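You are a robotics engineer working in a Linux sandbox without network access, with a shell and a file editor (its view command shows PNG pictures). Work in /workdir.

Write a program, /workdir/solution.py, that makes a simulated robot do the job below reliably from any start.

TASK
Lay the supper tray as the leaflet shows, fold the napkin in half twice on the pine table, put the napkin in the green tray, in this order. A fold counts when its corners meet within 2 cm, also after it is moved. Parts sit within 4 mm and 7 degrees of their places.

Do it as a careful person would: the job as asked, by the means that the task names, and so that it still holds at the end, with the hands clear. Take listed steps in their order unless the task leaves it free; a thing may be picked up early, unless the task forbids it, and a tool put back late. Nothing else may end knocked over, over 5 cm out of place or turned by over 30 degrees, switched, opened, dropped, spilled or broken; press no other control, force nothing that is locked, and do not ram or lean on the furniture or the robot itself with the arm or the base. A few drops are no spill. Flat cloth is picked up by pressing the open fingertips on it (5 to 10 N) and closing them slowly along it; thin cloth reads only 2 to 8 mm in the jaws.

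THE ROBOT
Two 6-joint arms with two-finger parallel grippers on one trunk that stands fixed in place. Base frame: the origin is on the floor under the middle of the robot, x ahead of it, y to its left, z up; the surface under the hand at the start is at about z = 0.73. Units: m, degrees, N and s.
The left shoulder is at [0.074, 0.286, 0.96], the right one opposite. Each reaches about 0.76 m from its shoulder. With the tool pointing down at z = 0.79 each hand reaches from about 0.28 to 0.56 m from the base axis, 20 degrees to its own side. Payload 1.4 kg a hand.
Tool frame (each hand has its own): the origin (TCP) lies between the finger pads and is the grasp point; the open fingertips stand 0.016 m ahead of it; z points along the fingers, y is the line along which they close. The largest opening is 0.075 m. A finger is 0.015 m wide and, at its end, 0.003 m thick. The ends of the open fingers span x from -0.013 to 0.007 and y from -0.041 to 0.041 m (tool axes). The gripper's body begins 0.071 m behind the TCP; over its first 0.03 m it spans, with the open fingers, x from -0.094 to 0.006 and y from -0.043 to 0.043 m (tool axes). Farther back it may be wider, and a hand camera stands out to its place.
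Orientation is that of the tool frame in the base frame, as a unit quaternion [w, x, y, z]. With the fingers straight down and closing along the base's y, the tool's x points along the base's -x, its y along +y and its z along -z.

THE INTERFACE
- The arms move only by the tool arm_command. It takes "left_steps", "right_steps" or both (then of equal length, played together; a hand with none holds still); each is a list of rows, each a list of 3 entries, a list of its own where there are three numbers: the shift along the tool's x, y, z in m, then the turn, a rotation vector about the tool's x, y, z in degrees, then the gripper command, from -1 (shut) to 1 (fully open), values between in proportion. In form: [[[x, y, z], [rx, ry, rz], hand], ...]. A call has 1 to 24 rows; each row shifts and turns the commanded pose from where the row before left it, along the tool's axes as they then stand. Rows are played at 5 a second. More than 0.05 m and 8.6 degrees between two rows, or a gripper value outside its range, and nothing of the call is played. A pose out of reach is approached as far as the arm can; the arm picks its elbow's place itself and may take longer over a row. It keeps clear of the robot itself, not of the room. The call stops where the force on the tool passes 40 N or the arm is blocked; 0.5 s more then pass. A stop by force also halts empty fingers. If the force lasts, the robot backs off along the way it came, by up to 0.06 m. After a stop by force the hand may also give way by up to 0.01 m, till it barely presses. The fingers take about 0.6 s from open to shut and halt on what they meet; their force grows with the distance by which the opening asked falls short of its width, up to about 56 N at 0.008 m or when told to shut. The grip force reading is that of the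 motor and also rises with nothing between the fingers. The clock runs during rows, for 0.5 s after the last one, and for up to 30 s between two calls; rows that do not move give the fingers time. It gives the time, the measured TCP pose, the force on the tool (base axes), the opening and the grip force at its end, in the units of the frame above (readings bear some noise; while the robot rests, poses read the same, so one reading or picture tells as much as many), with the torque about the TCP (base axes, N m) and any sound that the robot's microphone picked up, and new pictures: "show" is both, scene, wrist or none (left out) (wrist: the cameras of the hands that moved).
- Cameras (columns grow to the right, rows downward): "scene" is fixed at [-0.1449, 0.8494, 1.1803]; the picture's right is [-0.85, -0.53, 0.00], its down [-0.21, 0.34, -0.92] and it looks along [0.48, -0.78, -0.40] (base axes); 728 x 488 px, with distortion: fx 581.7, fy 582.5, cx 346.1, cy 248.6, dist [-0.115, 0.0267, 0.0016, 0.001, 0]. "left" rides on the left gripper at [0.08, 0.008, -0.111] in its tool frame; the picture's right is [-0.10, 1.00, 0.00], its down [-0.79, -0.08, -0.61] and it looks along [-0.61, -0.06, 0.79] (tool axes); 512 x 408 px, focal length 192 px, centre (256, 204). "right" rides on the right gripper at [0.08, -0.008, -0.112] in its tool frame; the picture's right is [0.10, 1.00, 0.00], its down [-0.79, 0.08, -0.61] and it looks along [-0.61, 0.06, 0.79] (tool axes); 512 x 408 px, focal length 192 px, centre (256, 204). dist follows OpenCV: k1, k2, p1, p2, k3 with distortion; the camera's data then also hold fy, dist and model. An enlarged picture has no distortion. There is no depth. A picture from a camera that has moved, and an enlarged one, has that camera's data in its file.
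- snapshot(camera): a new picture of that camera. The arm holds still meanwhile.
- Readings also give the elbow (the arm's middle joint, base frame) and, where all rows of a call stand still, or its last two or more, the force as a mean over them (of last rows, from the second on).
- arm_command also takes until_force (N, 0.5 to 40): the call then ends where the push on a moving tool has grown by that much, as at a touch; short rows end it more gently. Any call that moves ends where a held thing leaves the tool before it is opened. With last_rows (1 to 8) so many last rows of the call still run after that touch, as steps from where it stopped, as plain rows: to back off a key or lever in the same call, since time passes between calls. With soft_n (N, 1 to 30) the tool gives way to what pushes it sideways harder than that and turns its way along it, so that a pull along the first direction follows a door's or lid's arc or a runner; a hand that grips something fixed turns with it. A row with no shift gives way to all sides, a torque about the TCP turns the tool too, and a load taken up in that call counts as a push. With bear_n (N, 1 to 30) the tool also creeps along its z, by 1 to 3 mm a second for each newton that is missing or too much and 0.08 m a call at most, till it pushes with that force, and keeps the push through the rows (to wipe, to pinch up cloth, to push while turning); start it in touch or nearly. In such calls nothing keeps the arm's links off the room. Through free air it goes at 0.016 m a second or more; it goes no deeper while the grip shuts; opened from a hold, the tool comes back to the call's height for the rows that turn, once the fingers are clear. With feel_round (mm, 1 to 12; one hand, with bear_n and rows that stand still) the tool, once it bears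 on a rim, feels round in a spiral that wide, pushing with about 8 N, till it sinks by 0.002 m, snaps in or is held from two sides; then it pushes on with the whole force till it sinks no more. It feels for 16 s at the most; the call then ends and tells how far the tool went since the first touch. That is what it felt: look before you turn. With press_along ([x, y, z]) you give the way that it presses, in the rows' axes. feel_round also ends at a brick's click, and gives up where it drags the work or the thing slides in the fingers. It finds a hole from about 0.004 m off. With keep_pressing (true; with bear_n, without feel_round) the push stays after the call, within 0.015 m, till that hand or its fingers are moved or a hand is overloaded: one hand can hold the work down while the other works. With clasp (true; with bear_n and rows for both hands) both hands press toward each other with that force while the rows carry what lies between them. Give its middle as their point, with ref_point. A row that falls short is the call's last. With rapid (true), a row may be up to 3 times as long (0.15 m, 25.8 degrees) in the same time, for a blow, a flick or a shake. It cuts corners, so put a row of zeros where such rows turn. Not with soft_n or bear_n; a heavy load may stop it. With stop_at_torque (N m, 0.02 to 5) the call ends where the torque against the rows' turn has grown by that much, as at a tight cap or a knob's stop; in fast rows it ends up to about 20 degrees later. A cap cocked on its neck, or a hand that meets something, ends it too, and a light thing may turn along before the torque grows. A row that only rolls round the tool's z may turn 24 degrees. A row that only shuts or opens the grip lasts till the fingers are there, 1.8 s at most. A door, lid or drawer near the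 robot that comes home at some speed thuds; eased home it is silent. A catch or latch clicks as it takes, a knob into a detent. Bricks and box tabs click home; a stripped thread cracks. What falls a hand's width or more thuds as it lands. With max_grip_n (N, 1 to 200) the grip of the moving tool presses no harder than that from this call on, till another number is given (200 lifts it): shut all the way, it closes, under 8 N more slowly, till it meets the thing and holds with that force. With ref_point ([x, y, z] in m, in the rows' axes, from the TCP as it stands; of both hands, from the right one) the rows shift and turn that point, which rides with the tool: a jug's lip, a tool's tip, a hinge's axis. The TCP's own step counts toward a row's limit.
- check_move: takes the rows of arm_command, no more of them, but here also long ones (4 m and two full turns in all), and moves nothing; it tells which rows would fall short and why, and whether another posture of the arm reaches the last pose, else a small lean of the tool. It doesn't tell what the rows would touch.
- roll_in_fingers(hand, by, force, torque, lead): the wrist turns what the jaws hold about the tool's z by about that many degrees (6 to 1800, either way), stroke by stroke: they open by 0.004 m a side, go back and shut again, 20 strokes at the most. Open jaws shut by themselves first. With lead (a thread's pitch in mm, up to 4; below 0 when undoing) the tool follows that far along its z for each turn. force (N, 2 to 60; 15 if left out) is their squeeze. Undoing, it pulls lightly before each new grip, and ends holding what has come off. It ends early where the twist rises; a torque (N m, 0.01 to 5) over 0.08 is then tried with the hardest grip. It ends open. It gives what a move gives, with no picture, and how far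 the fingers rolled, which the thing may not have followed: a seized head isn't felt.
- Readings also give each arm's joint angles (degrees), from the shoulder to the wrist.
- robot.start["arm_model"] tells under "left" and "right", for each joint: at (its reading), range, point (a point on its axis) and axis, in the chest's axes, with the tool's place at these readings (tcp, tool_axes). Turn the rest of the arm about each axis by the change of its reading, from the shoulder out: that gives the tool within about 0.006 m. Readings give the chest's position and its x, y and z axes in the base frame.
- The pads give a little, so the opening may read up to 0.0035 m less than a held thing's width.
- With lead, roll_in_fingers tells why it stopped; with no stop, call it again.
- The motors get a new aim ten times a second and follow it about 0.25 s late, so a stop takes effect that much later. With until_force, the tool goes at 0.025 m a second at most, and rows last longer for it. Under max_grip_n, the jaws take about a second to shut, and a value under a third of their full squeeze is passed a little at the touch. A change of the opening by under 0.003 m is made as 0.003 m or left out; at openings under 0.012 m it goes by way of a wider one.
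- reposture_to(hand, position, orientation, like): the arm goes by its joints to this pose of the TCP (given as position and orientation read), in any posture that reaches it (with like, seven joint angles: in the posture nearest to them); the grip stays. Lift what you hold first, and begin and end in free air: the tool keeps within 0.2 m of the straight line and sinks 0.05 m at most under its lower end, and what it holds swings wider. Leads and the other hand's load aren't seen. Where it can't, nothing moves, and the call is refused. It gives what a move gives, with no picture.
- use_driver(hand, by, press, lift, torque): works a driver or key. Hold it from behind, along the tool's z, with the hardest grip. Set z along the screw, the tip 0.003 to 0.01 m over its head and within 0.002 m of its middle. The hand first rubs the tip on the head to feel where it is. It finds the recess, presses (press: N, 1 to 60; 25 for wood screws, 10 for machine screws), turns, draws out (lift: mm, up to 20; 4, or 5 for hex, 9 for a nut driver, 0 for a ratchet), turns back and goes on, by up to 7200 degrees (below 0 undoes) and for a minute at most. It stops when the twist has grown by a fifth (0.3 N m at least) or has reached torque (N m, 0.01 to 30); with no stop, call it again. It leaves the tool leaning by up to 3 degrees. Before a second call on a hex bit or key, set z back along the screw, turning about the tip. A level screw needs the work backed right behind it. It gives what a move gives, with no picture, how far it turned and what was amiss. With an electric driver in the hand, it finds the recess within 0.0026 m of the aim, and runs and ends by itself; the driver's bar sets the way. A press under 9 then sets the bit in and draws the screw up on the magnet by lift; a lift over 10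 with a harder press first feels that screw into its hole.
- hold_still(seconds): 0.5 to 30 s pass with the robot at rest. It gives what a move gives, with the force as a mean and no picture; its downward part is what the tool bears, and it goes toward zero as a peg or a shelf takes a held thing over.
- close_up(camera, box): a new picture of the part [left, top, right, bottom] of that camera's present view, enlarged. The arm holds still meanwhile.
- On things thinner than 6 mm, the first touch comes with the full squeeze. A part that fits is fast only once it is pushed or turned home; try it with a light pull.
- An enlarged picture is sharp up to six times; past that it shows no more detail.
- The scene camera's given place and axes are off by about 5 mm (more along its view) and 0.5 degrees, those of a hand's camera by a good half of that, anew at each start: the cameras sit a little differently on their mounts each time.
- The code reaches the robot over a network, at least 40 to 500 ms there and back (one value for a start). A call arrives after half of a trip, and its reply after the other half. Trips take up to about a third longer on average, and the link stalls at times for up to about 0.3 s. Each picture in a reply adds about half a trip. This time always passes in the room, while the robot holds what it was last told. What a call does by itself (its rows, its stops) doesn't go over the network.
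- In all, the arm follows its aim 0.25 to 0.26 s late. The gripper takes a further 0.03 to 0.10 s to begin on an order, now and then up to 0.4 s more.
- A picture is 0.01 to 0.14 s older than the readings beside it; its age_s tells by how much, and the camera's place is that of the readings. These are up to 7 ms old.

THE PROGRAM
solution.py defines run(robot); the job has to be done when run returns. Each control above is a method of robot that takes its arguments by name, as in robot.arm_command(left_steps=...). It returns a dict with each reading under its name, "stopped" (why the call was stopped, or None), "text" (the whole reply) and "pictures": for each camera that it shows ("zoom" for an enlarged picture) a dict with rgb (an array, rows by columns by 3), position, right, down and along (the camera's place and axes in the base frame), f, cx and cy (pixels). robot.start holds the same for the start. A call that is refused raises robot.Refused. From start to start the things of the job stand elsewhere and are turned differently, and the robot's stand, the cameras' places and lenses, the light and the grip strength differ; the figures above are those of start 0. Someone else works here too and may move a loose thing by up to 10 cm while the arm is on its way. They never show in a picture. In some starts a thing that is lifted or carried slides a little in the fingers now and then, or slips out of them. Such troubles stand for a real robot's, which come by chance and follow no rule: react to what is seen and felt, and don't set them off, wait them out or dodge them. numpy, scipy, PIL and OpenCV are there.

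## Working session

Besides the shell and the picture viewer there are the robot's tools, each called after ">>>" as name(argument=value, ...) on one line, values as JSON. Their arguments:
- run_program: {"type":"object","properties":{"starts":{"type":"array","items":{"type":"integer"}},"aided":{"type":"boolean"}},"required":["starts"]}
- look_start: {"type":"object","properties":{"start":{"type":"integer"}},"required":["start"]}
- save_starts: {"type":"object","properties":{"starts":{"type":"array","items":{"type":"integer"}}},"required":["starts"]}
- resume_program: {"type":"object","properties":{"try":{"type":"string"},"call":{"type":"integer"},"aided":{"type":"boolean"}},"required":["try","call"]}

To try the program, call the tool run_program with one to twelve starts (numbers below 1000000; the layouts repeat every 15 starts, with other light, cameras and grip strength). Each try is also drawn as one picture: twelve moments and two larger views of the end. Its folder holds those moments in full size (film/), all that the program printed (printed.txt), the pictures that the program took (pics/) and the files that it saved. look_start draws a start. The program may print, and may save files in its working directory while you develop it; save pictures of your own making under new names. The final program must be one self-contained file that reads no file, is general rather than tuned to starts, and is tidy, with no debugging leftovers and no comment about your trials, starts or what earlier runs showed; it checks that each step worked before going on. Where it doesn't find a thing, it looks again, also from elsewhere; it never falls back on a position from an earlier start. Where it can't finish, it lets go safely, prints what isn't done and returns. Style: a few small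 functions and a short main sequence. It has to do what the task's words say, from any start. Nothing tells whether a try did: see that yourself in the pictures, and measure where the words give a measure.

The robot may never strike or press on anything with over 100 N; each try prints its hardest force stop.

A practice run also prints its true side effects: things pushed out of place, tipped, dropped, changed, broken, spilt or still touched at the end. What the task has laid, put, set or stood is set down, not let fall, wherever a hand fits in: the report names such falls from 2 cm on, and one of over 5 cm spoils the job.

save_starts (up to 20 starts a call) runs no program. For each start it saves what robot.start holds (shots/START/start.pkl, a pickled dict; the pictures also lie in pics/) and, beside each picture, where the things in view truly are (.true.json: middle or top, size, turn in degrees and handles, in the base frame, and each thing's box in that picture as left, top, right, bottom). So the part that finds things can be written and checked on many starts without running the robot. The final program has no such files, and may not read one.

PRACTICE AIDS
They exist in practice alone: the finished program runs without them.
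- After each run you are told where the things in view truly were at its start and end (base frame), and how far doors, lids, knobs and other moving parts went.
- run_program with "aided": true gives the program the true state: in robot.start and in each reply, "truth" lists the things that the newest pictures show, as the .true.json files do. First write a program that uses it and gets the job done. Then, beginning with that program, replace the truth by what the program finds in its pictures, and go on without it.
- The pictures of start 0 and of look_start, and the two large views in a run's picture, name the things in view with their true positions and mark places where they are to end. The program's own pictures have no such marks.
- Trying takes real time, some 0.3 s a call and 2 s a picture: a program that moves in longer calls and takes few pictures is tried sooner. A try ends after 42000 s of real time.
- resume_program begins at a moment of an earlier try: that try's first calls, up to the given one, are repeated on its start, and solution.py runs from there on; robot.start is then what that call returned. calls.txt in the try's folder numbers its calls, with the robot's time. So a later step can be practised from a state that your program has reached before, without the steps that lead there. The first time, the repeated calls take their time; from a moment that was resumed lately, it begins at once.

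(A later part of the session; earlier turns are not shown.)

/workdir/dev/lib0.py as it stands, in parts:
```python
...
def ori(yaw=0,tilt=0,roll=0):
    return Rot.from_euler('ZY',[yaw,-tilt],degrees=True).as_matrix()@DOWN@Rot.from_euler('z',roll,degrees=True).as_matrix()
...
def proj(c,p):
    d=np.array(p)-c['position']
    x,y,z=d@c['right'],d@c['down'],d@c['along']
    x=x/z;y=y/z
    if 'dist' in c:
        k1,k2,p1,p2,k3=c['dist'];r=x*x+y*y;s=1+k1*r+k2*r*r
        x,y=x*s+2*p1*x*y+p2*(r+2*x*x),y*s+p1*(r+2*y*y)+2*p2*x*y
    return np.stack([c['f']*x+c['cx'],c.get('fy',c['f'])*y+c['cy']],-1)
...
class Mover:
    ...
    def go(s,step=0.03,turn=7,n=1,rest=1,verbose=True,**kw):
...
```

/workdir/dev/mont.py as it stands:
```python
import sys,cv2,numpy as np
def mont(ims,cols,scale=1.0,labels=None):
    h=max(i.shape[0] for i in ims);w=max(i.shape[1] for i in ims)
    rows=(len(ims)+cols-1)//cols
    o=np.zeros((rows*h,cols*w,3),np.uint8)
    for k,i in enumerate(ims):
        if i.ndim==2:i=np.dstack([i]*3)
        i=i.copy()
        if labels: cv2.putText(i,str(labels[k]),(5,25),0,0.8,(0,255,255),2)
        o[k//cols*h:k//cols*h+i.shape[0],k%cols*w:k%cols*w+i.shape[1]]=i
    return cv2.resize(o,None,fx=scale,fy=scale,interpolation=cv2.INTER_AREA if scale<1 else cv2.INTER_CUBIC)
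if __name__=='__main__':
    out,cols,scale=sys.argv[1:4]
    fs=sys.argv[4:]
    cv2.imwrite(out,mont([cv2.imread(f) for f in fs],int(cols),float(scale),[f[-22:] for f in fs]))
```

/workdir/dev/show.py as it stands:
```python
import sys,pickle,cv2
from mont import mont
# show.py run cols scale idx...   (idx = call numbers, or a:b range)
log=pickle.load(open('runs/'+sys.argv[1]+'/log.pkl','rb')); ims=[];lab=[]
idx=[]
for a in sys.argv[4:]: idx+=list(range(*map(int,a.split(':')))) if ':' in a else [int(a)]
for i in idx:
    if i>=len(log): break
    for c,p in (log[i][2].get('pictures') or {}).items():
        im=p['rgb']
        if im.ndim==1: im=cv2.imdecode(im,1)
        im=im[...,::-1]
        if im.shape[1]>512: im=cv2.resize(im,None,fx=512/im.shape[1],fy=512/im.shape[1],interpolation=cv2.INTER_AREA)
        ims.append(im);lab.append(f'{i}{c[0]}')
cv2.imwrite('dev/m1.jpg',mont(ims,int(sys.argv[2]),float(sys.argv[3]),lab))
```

View /workdir/dev/m1.jpg

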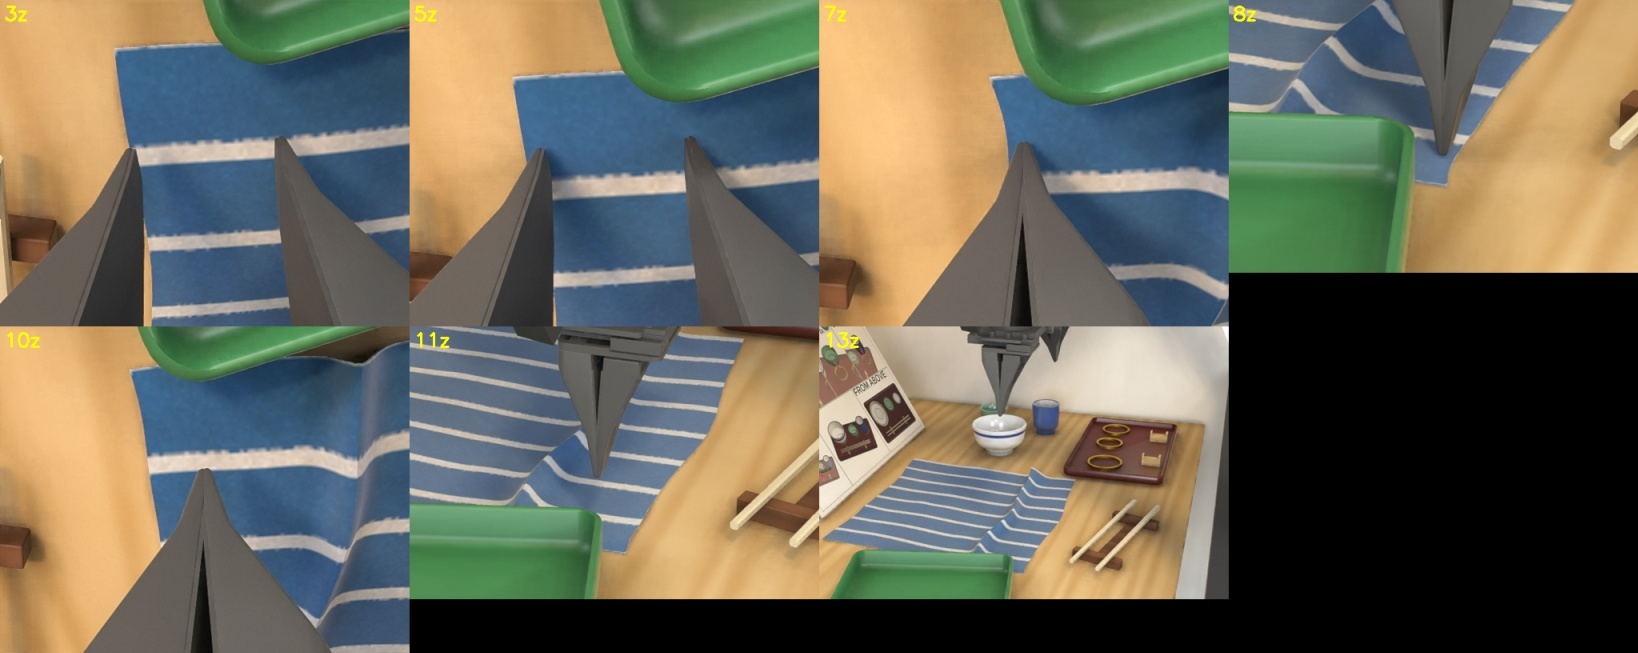

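```bash
cd /workdir
cat > dev/e3.py <<'E'
import sys
def main(r,m):
    sys.stdout=open('out.txt','w',buffering=1)
    A=np.array
    T={t['name']:A(t['centre']) for t in r.start['truth'] if 'centre' in t}
    sc=r.start['pictures']['scene']
    def zoom(p,w,cam='scene',c=sc):
        u=proj(c,p); h=w*c['f']/((p-c['position'])@c['along']); H,W=c['rgb'].shape[:2]
        r.close_up(camera=cam,box=[int(max(0,u[0]-h)),int(max(0,u[1]-h*.67)),int(min(W,u[0]+h)),int(min(H,u[1]+h*.67))])
    m.go(left=(A([.33,.33,.88]),ori(0,0)),right=(A([.31,-.3,.95]),ori(0,0)),show='both')
    zoom(T['rice bowl'],.12); zoom((T['tea cup']+T['relish dish'])/2,.13); zoom(T['supper tray'],.12)
    zoom(A([.35,.33,.97]),.2)
    m.go(left=(A([.33,.33,.88]),ori(-90,0))); zoom(A([.33,.33,.97]),.2)
    for g in(1,0,-1):
        m.go(left=(A([.33,.2,.85]),ori(0,0),g),right=(A([.33,-.1,.85]),ori(0,0),g),show='wrist')
        for h in('left','right'): r.close_up(camera=h,box=[176,120,336,248])
    tr=T['supper tray']
    for p,o,tg in ((tr+[-.03,.0,.085],ori(0,0),[(tr+[-.05,.06,.01],.045),(tr+[-.05,-.06,.01],.045),(tr,.17)]),(tr+[-.04,-.04,.07],ori(80,20),[(tr+[-.05,.06,.01],.045),(tr+[-.05,-.06,.01],.045)]),
        (T['chopstick stand']+[.03,0,.11],ori(20,0),[(T['chopstick stand'],.14)]),
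        (A([.5,-.25,.9]),ori(10,0),[(T[n],.08) for n in('rice bowl','relish dish','tea cup')]),
        (A([.42,-.3,.86]),ori(70,0),[(T[n],.08) for n in('rice bowl','relish dish')])):
        x=m.go(right=(p,o,1),show='wrist')
        for q,w in tg:
            try: zoom(q,w,'right',x['pictures']['right'])
            except r.Refused as e: print(e)
E
cat dev/lib0.py dev/e3.py > solution.py
```

```text
(no output)
```

>>> run_program(starts=[13], aided=true)

```text
start 13: the program ran to its end; ended at 30 s after 32 calls; force stops 0; side effects: none; picture: runs/005_start13/film.png
truly, at the start (base frame, m): rice bowl middle [0.527, -0.175, 0.757], turned 95.0 degrees; relish dish middle [0.569, -0.304, 0.743], turned 71.0 degrees; tea cup middle [0.519, -0.417, 0.759], turned -30.0 degrees; long chopstick middle [0.225, 0.083, 0.747], turned 114.0 degrees; long chopstick middle [0.26, 0.098, 0.747], turned 114.0 degrees; napkin middle [0.453, 0.034, 0.731], its own corners [[0.646, -0.102, 0.731], [0.589, 0.216, 0.731], [0.271, 0.164, 0.731], [0.328, -0.147, 0.741]], 100% lying open; pine table top [0.548, -0.01, 0.73], turned 90.0 degrees; basket top [0.353, 0.321, 0.735], turned -91.0 degrees; supper tray middle [0.283, -0.285, 0.742], turned -90.0 degrees; chopstick stand middle [0.242, 0.091, 0.736], turned -66.0 degrees; green tray middle [0.353, 0.321, 0.745], turned -91.0 degrees
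truly, at the end (base frame, m): rice bowl middle [0.527, -0.175, 0.757], turned 95.0 degrees; relish dish middle [0.569, -0.304, 0.743], turned 71.0 degrees; tea cup middle [0.519, -0.417, 0.759], turned -30.0 degrees; long chopstick middle [0.225, 0.083, 0.747], turned 114.0 degrees; long chopstick middle [0.26, 0.098, 0.747], turned 114.0 degrees; napkin middle [0.453, 0.034, 0.731], its own corners [[0.646, -0.102, 0.731], [0.589, 0.216, 0.731], [0.271, 0.164, 0.731], [0.328, -0.147, 0.741]], 100% lying open; pine table top [0.548, -0.01, 0.73], turned 90.0 degrees; basket top [0.353, 0.321, 0.735], turned -91.0 degrees; green tray middle [0.353, 0.321, 0.745], turned -91.0 degrees; chopstick stand middle [0.242, 0.091, 0.736], turned -66.0 degrees; supper tray middle [0.283, -0.285, 0.742], turned -90.0 degrees; supper tray leaflet middle [0.79, -0.188, 0.863], turned -101.0 degrees
```

```bash
cd /workdir; cat runs/005_start13/out.txt | cut -c1-120; python3 dev/show.py 005_start13 4 .9 2:8 17:40
```

```text
1 t=2.8 l [0.33 0.33 0.88] err [-1.9  1.1  0.6] [0.3 0.1 0. ] F [0.5, -0.7, -0.2] o 0.075 0.0
1 t=2.8 r [ 0.31 -0.3   0.95] err [ 1.8  0.2 -1.2] [ 0.2  0.3 -0.1] F [0.1, 0.2, 0.2] o 0.075 0.1
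6 t=6.8 l [0.33 0.33 0.88] err [-1.7  0.4 -0.4] [-0.1  0.2  0.2] F [0.3, 0.2, -0.8] o 0.075 0.0
8 t=10.3 l [0.33 0.2  0.85] err [-1.1  0.1  0.8] [-0.2  0.2 -0.1] F [-0.6, 0.6, 0.2] o 0.075 0.0
8 t=10.3 r [ 0.33 -0.1   0.85] err [-2.1 -0.3  2.3] [0.1 0.5 0. ] F [-0.2, -1.1, 0.1] o 0.075 0.1
11 t=11.9 l [0.33 0.2  0.85] err [-0.1 -0.2  0.7] [-0.3 -0.1 -0.2] F [0.7, 0.0, 1.1] o 0.038 0.2
11 t=11.9 r [ 0.33 -0.1   0.85] err [-0.5  0.7  2.3] [0.2 0.1 0. ] F [-1.0, -0.6, 0.3] o 0.038 0.1
14 t=13.4 l [0.33 0.2  0.85] err [ 0.3 -0.2  1. ] [-0.3 -0.1 -0.2] F [-0.2, 0.4, 0.3] o 0.0 43.0
14 t=13.4 r [ 0.33 -0.1   0.85] err [-0.2  0.4  2.2] [0.2 0.1 0. ] F [-0.1, -0.8, -0.6] o 0.0 42.6
17 t=15.9 r [ 0.253 -0.285  0.827] err [-1.8  2.4 -2. ] [-0.3  0.2 -0.2] F [0.4, 0.1, 0.1] o 0.075 0.0
21 t=19.5 r [ 0.243 -0.325  0.812] err [ 0.4 -0.5  0.1] [-0.1 -0.4 -0. ] F [0.5, 1.0, 0.4] o 0.075 0.0
24 t=23.2 r [0.272 0.091 0.846] err [ -1.5 -22.3  -1.2] [ 1.4 -0.8  3.2] F [-1.1, -1.8, 0.3] o 0.075 0.1
26 t=26.9 r [ 0.5  -0.25  0.9 ] err [17.8 -7.8 -2.2] [ 0.7 -1.3  3.3] F [-3.7, 0.3, -1.0] o 0.075 0.1
30 t=29.9 r [ 0.42 -0.3   0.86] err [ 18.1 -12.3  -6.5] [ 0.7 -0.2  3.2] F [0.2, -0.4, 0.3] o 0.075 0.0
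wall 123.92366933822632
```

View /workdir/dev/m1.jpg

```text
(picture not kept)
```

```bash
cd /workdir; cat > dev/t.py <<'E'
from cal1 import *
import json
log=pickle.load(open('runs/005_start13/log.pkl','rb'))
def ortho(c,o,ex,ey,w,h,res):
    u,v=np.meshgrid((np.arange(w)+.5)*res,(np.arange(h)+.5)*res)
    uv=proj(c,o+u[...,None]*ex+v[...,None]*ey).astype(np.float32)-.5
    im=cv2.remap(c['rgb'],uv[...,0],uv[...,1],cv2.INTER_CUBIC)[...,::-1].copy()
    return im
def grid(im,n):
    for k in range(0,im.shape[1],n): im[::3,k]=(0,255,255) if k%(5*n)==0 else (255,255,0)
    for k in range(0,im.shape[0],n): im[k,::3]=(0,255,255) if k%(5*n)==0 else (255,255,0)
    return im
a=grid(ortho(log[5][2]['pictures']['zoom'],A([.48,.36,1.13]),A([-1,0,0]),A([0,0,-1]),560,560,.0005),20)
b=grid(ortho(log[7][2]['pictures']['zoom'],A([.48,.325,1.13]),A([-1,0,0]),A([0,0,-1]),560,560,.0005),20)
z=lambda i:log[i][2]['pictures']['zoom']['rgb'][...,::-1]
cv2.imwrite('dev/m1.jpg',mont([a,b,z(9),z(10),z(13),z(16)],3,1))
im=cv2.imread('runs/002_start8/pics/005_zoom.png')
cv2.imwrite('dev/m2.jpg',cv2.resize(im[170:430,190:600],None,fx=3,fy=3,interpolation=cv2.INTER_CUBIC))
E
python3 dev/t.py
```

```text
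(no output)
```

View /workdir/dev/m1.jpg

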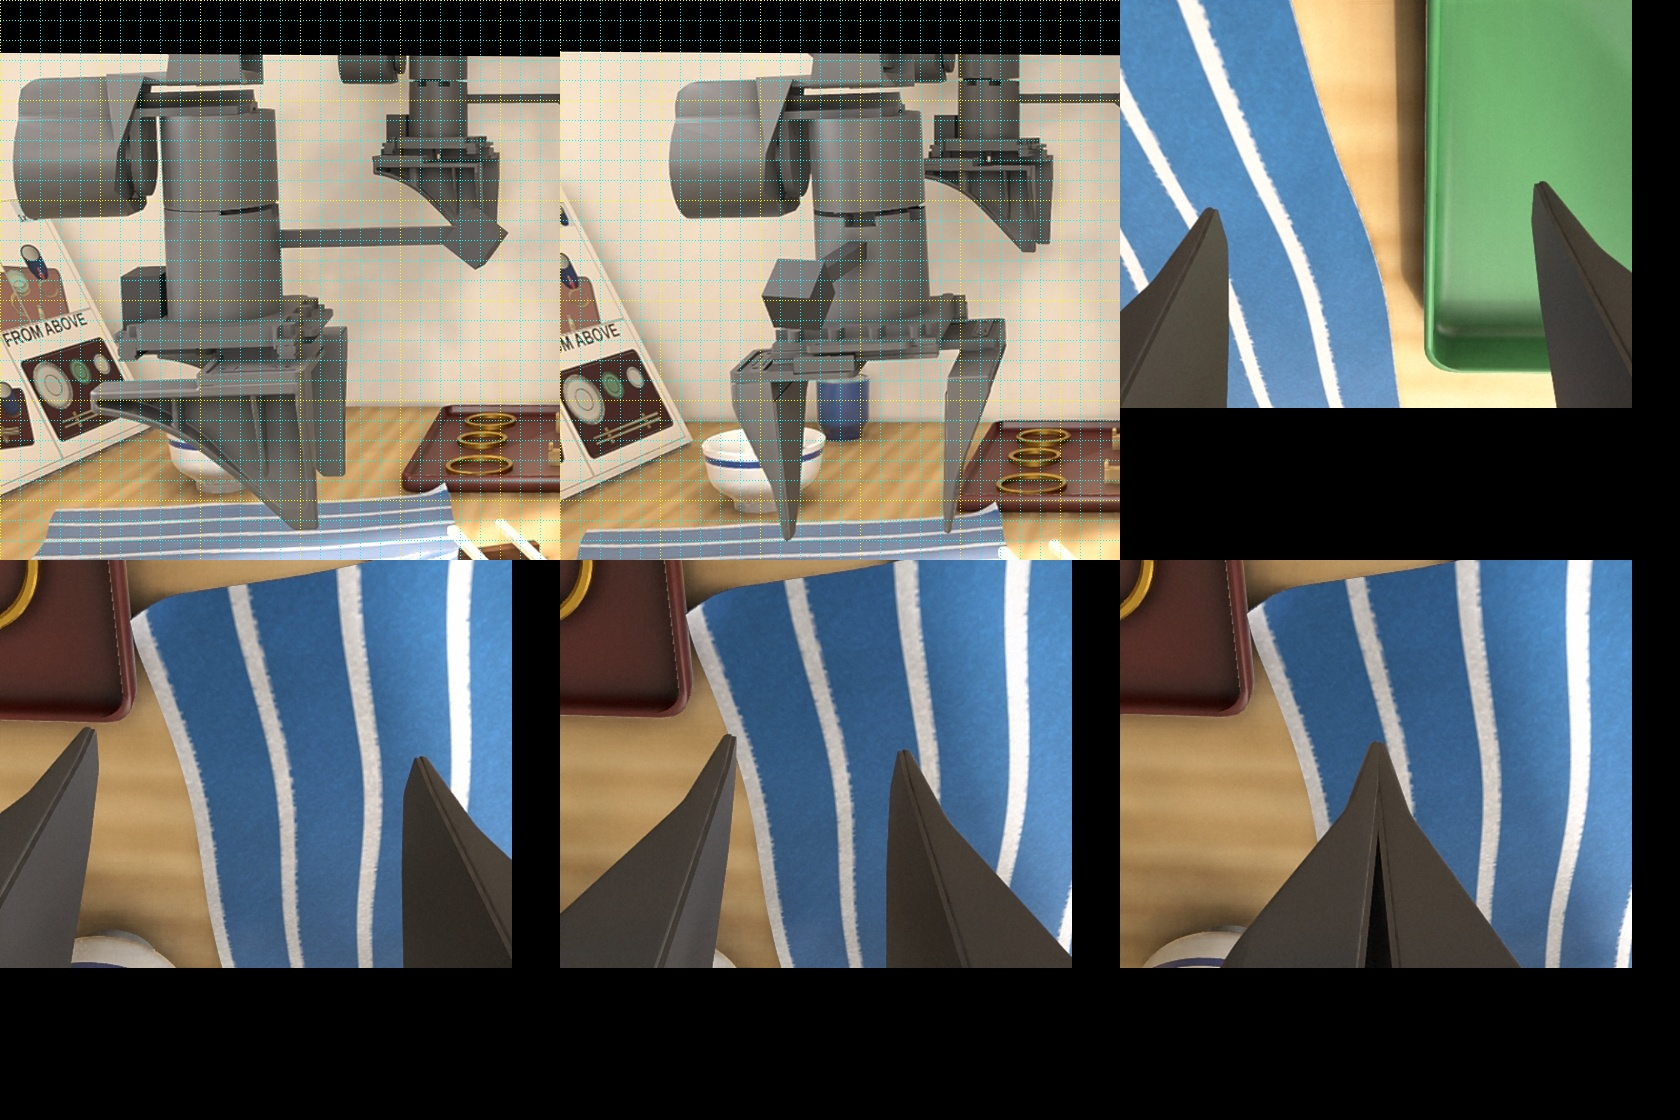

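```bash
cd /workdir; cat > dev/t2.py <<'E'
from cal1 import *
im=cv2.imread('runs/002_start8/pics/005_zoom.png')
g=im.mean(2); m=(g<100).astype(np.uint8); m=cv2.morphologyEx(m,cv2.MORPH_OPEN,np.ones((3,3)))
n,lab=cv2.connectedComponents(m); m=(lab==lab[330,400]).astype(np.uint8)
C=max(cv2.findContours(m,0,1)[0],key=len)[:,0].astype(float)
c0=A([[232,184],[588,245],[542,421],[199,362]],float); L=[]
for i in range(4):
    a,b=c0[i],c0[(i+1)%4]; t=(b-a)/np.linalg.norm(b-a); nn=A([t[1],-t[0]])
    s=(C-a)@t/np.linalg.norm(b-a); k=(abs((C-a)@nn)<8)&(s>.12)&(s<.88)
    vx,vy,x,y=cv2.fitLine((C[k]+.5*nn).astype(np.float32),cv2.DIST_HUBER,0,.01,.01).ravel(); L.append(np.cross([x,y,1],[x+vx*100,y+vy*100,1]))
c=A([np.cross(L[i-1],L[i]) for i in range(4)]); c=c[:,:2]/c[:,2:]
H=cv2.getPerspectiveTransform(c.astype(np.float32),np.float32([[50,60],[1150,60],[1150,740],[50,740]]))
o=cv2.warpPerspective(im,H,(1200,800),flags=cv2.INTER_CUBIC)
G=o[...,1].astype(float)
def edges(p,thr): 
    s=np.where((p[1:]>thr)!=(p[:-1]>thr))[0]; return s+(thr-p[s])/(p[s+1]-p[s])
for x in(260,330,500,600,700,800,960): print('col y=',(600-x)/4,np.round((400-520-edges(G[520:720,x-8:x+8].mean(1),60))/4,1))
for y in range(590,680,6): print('row x=',(400-y)/4,np.round((600-100-edges(G[y-1:y+2,100:1100].mean(0),55))/4,1)[[0,-1]] if G[y,100:1100].max()>70 else '')
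for k in range(0,1200,40): o[::4,k]=(255,255,0)
for k in range(0,800,40): o[k,::4]=(255,255,0)
cv2.imwrite('dev/m2.jpg',o)
E
python3 dev/t2.py
```

```text
col y= 85.0 [-48.5 -51.9 -59.6 -62.7]
col y= 67.5 [-47.9 -51.9 -58.9 -62.9]
col y= 25.0 [-48.2 -52.5 -59.  -63.1]
col y= 0.0 [-47.3 -52.2 -59.1 -63.6]
col y= -25.0 [-47.7 -52.4 -58.2 -63.2 -64.  -64.5]
col y= -50.0 [-47.9 -53.3 -58.7 -63.8]
col y= -90.0 [-48.  -53.8 -58.3 -64.7]
row x= -47.5 [  72.4 -104.1]
row x= -49.0 [ 104.3 -104.5]
row x= -50.5 [ 104.8 -104.5]
row x= -52.0 [ 101.8 -104.4]
row x= -53.5 [  64.4 -103.5]
row x= -55.0 [ 64.6 -64.6]
row x= -56.5 [ 64.6 -64.4]
row x= -58.0 [  64.3 -102.4]
row x= -59.5 [ 102.9 -104.4]
row x= -61.0 [ 104.8 -104.6]
row x= -62.5 [ 104.1 -104.5]
row x= -64.0 [  82.4 -103.7]
row x= -65.5 [ 64.6 -64.4]
row x= -67.0 [ 64.6 -64.4]
row x= -68.5 
```

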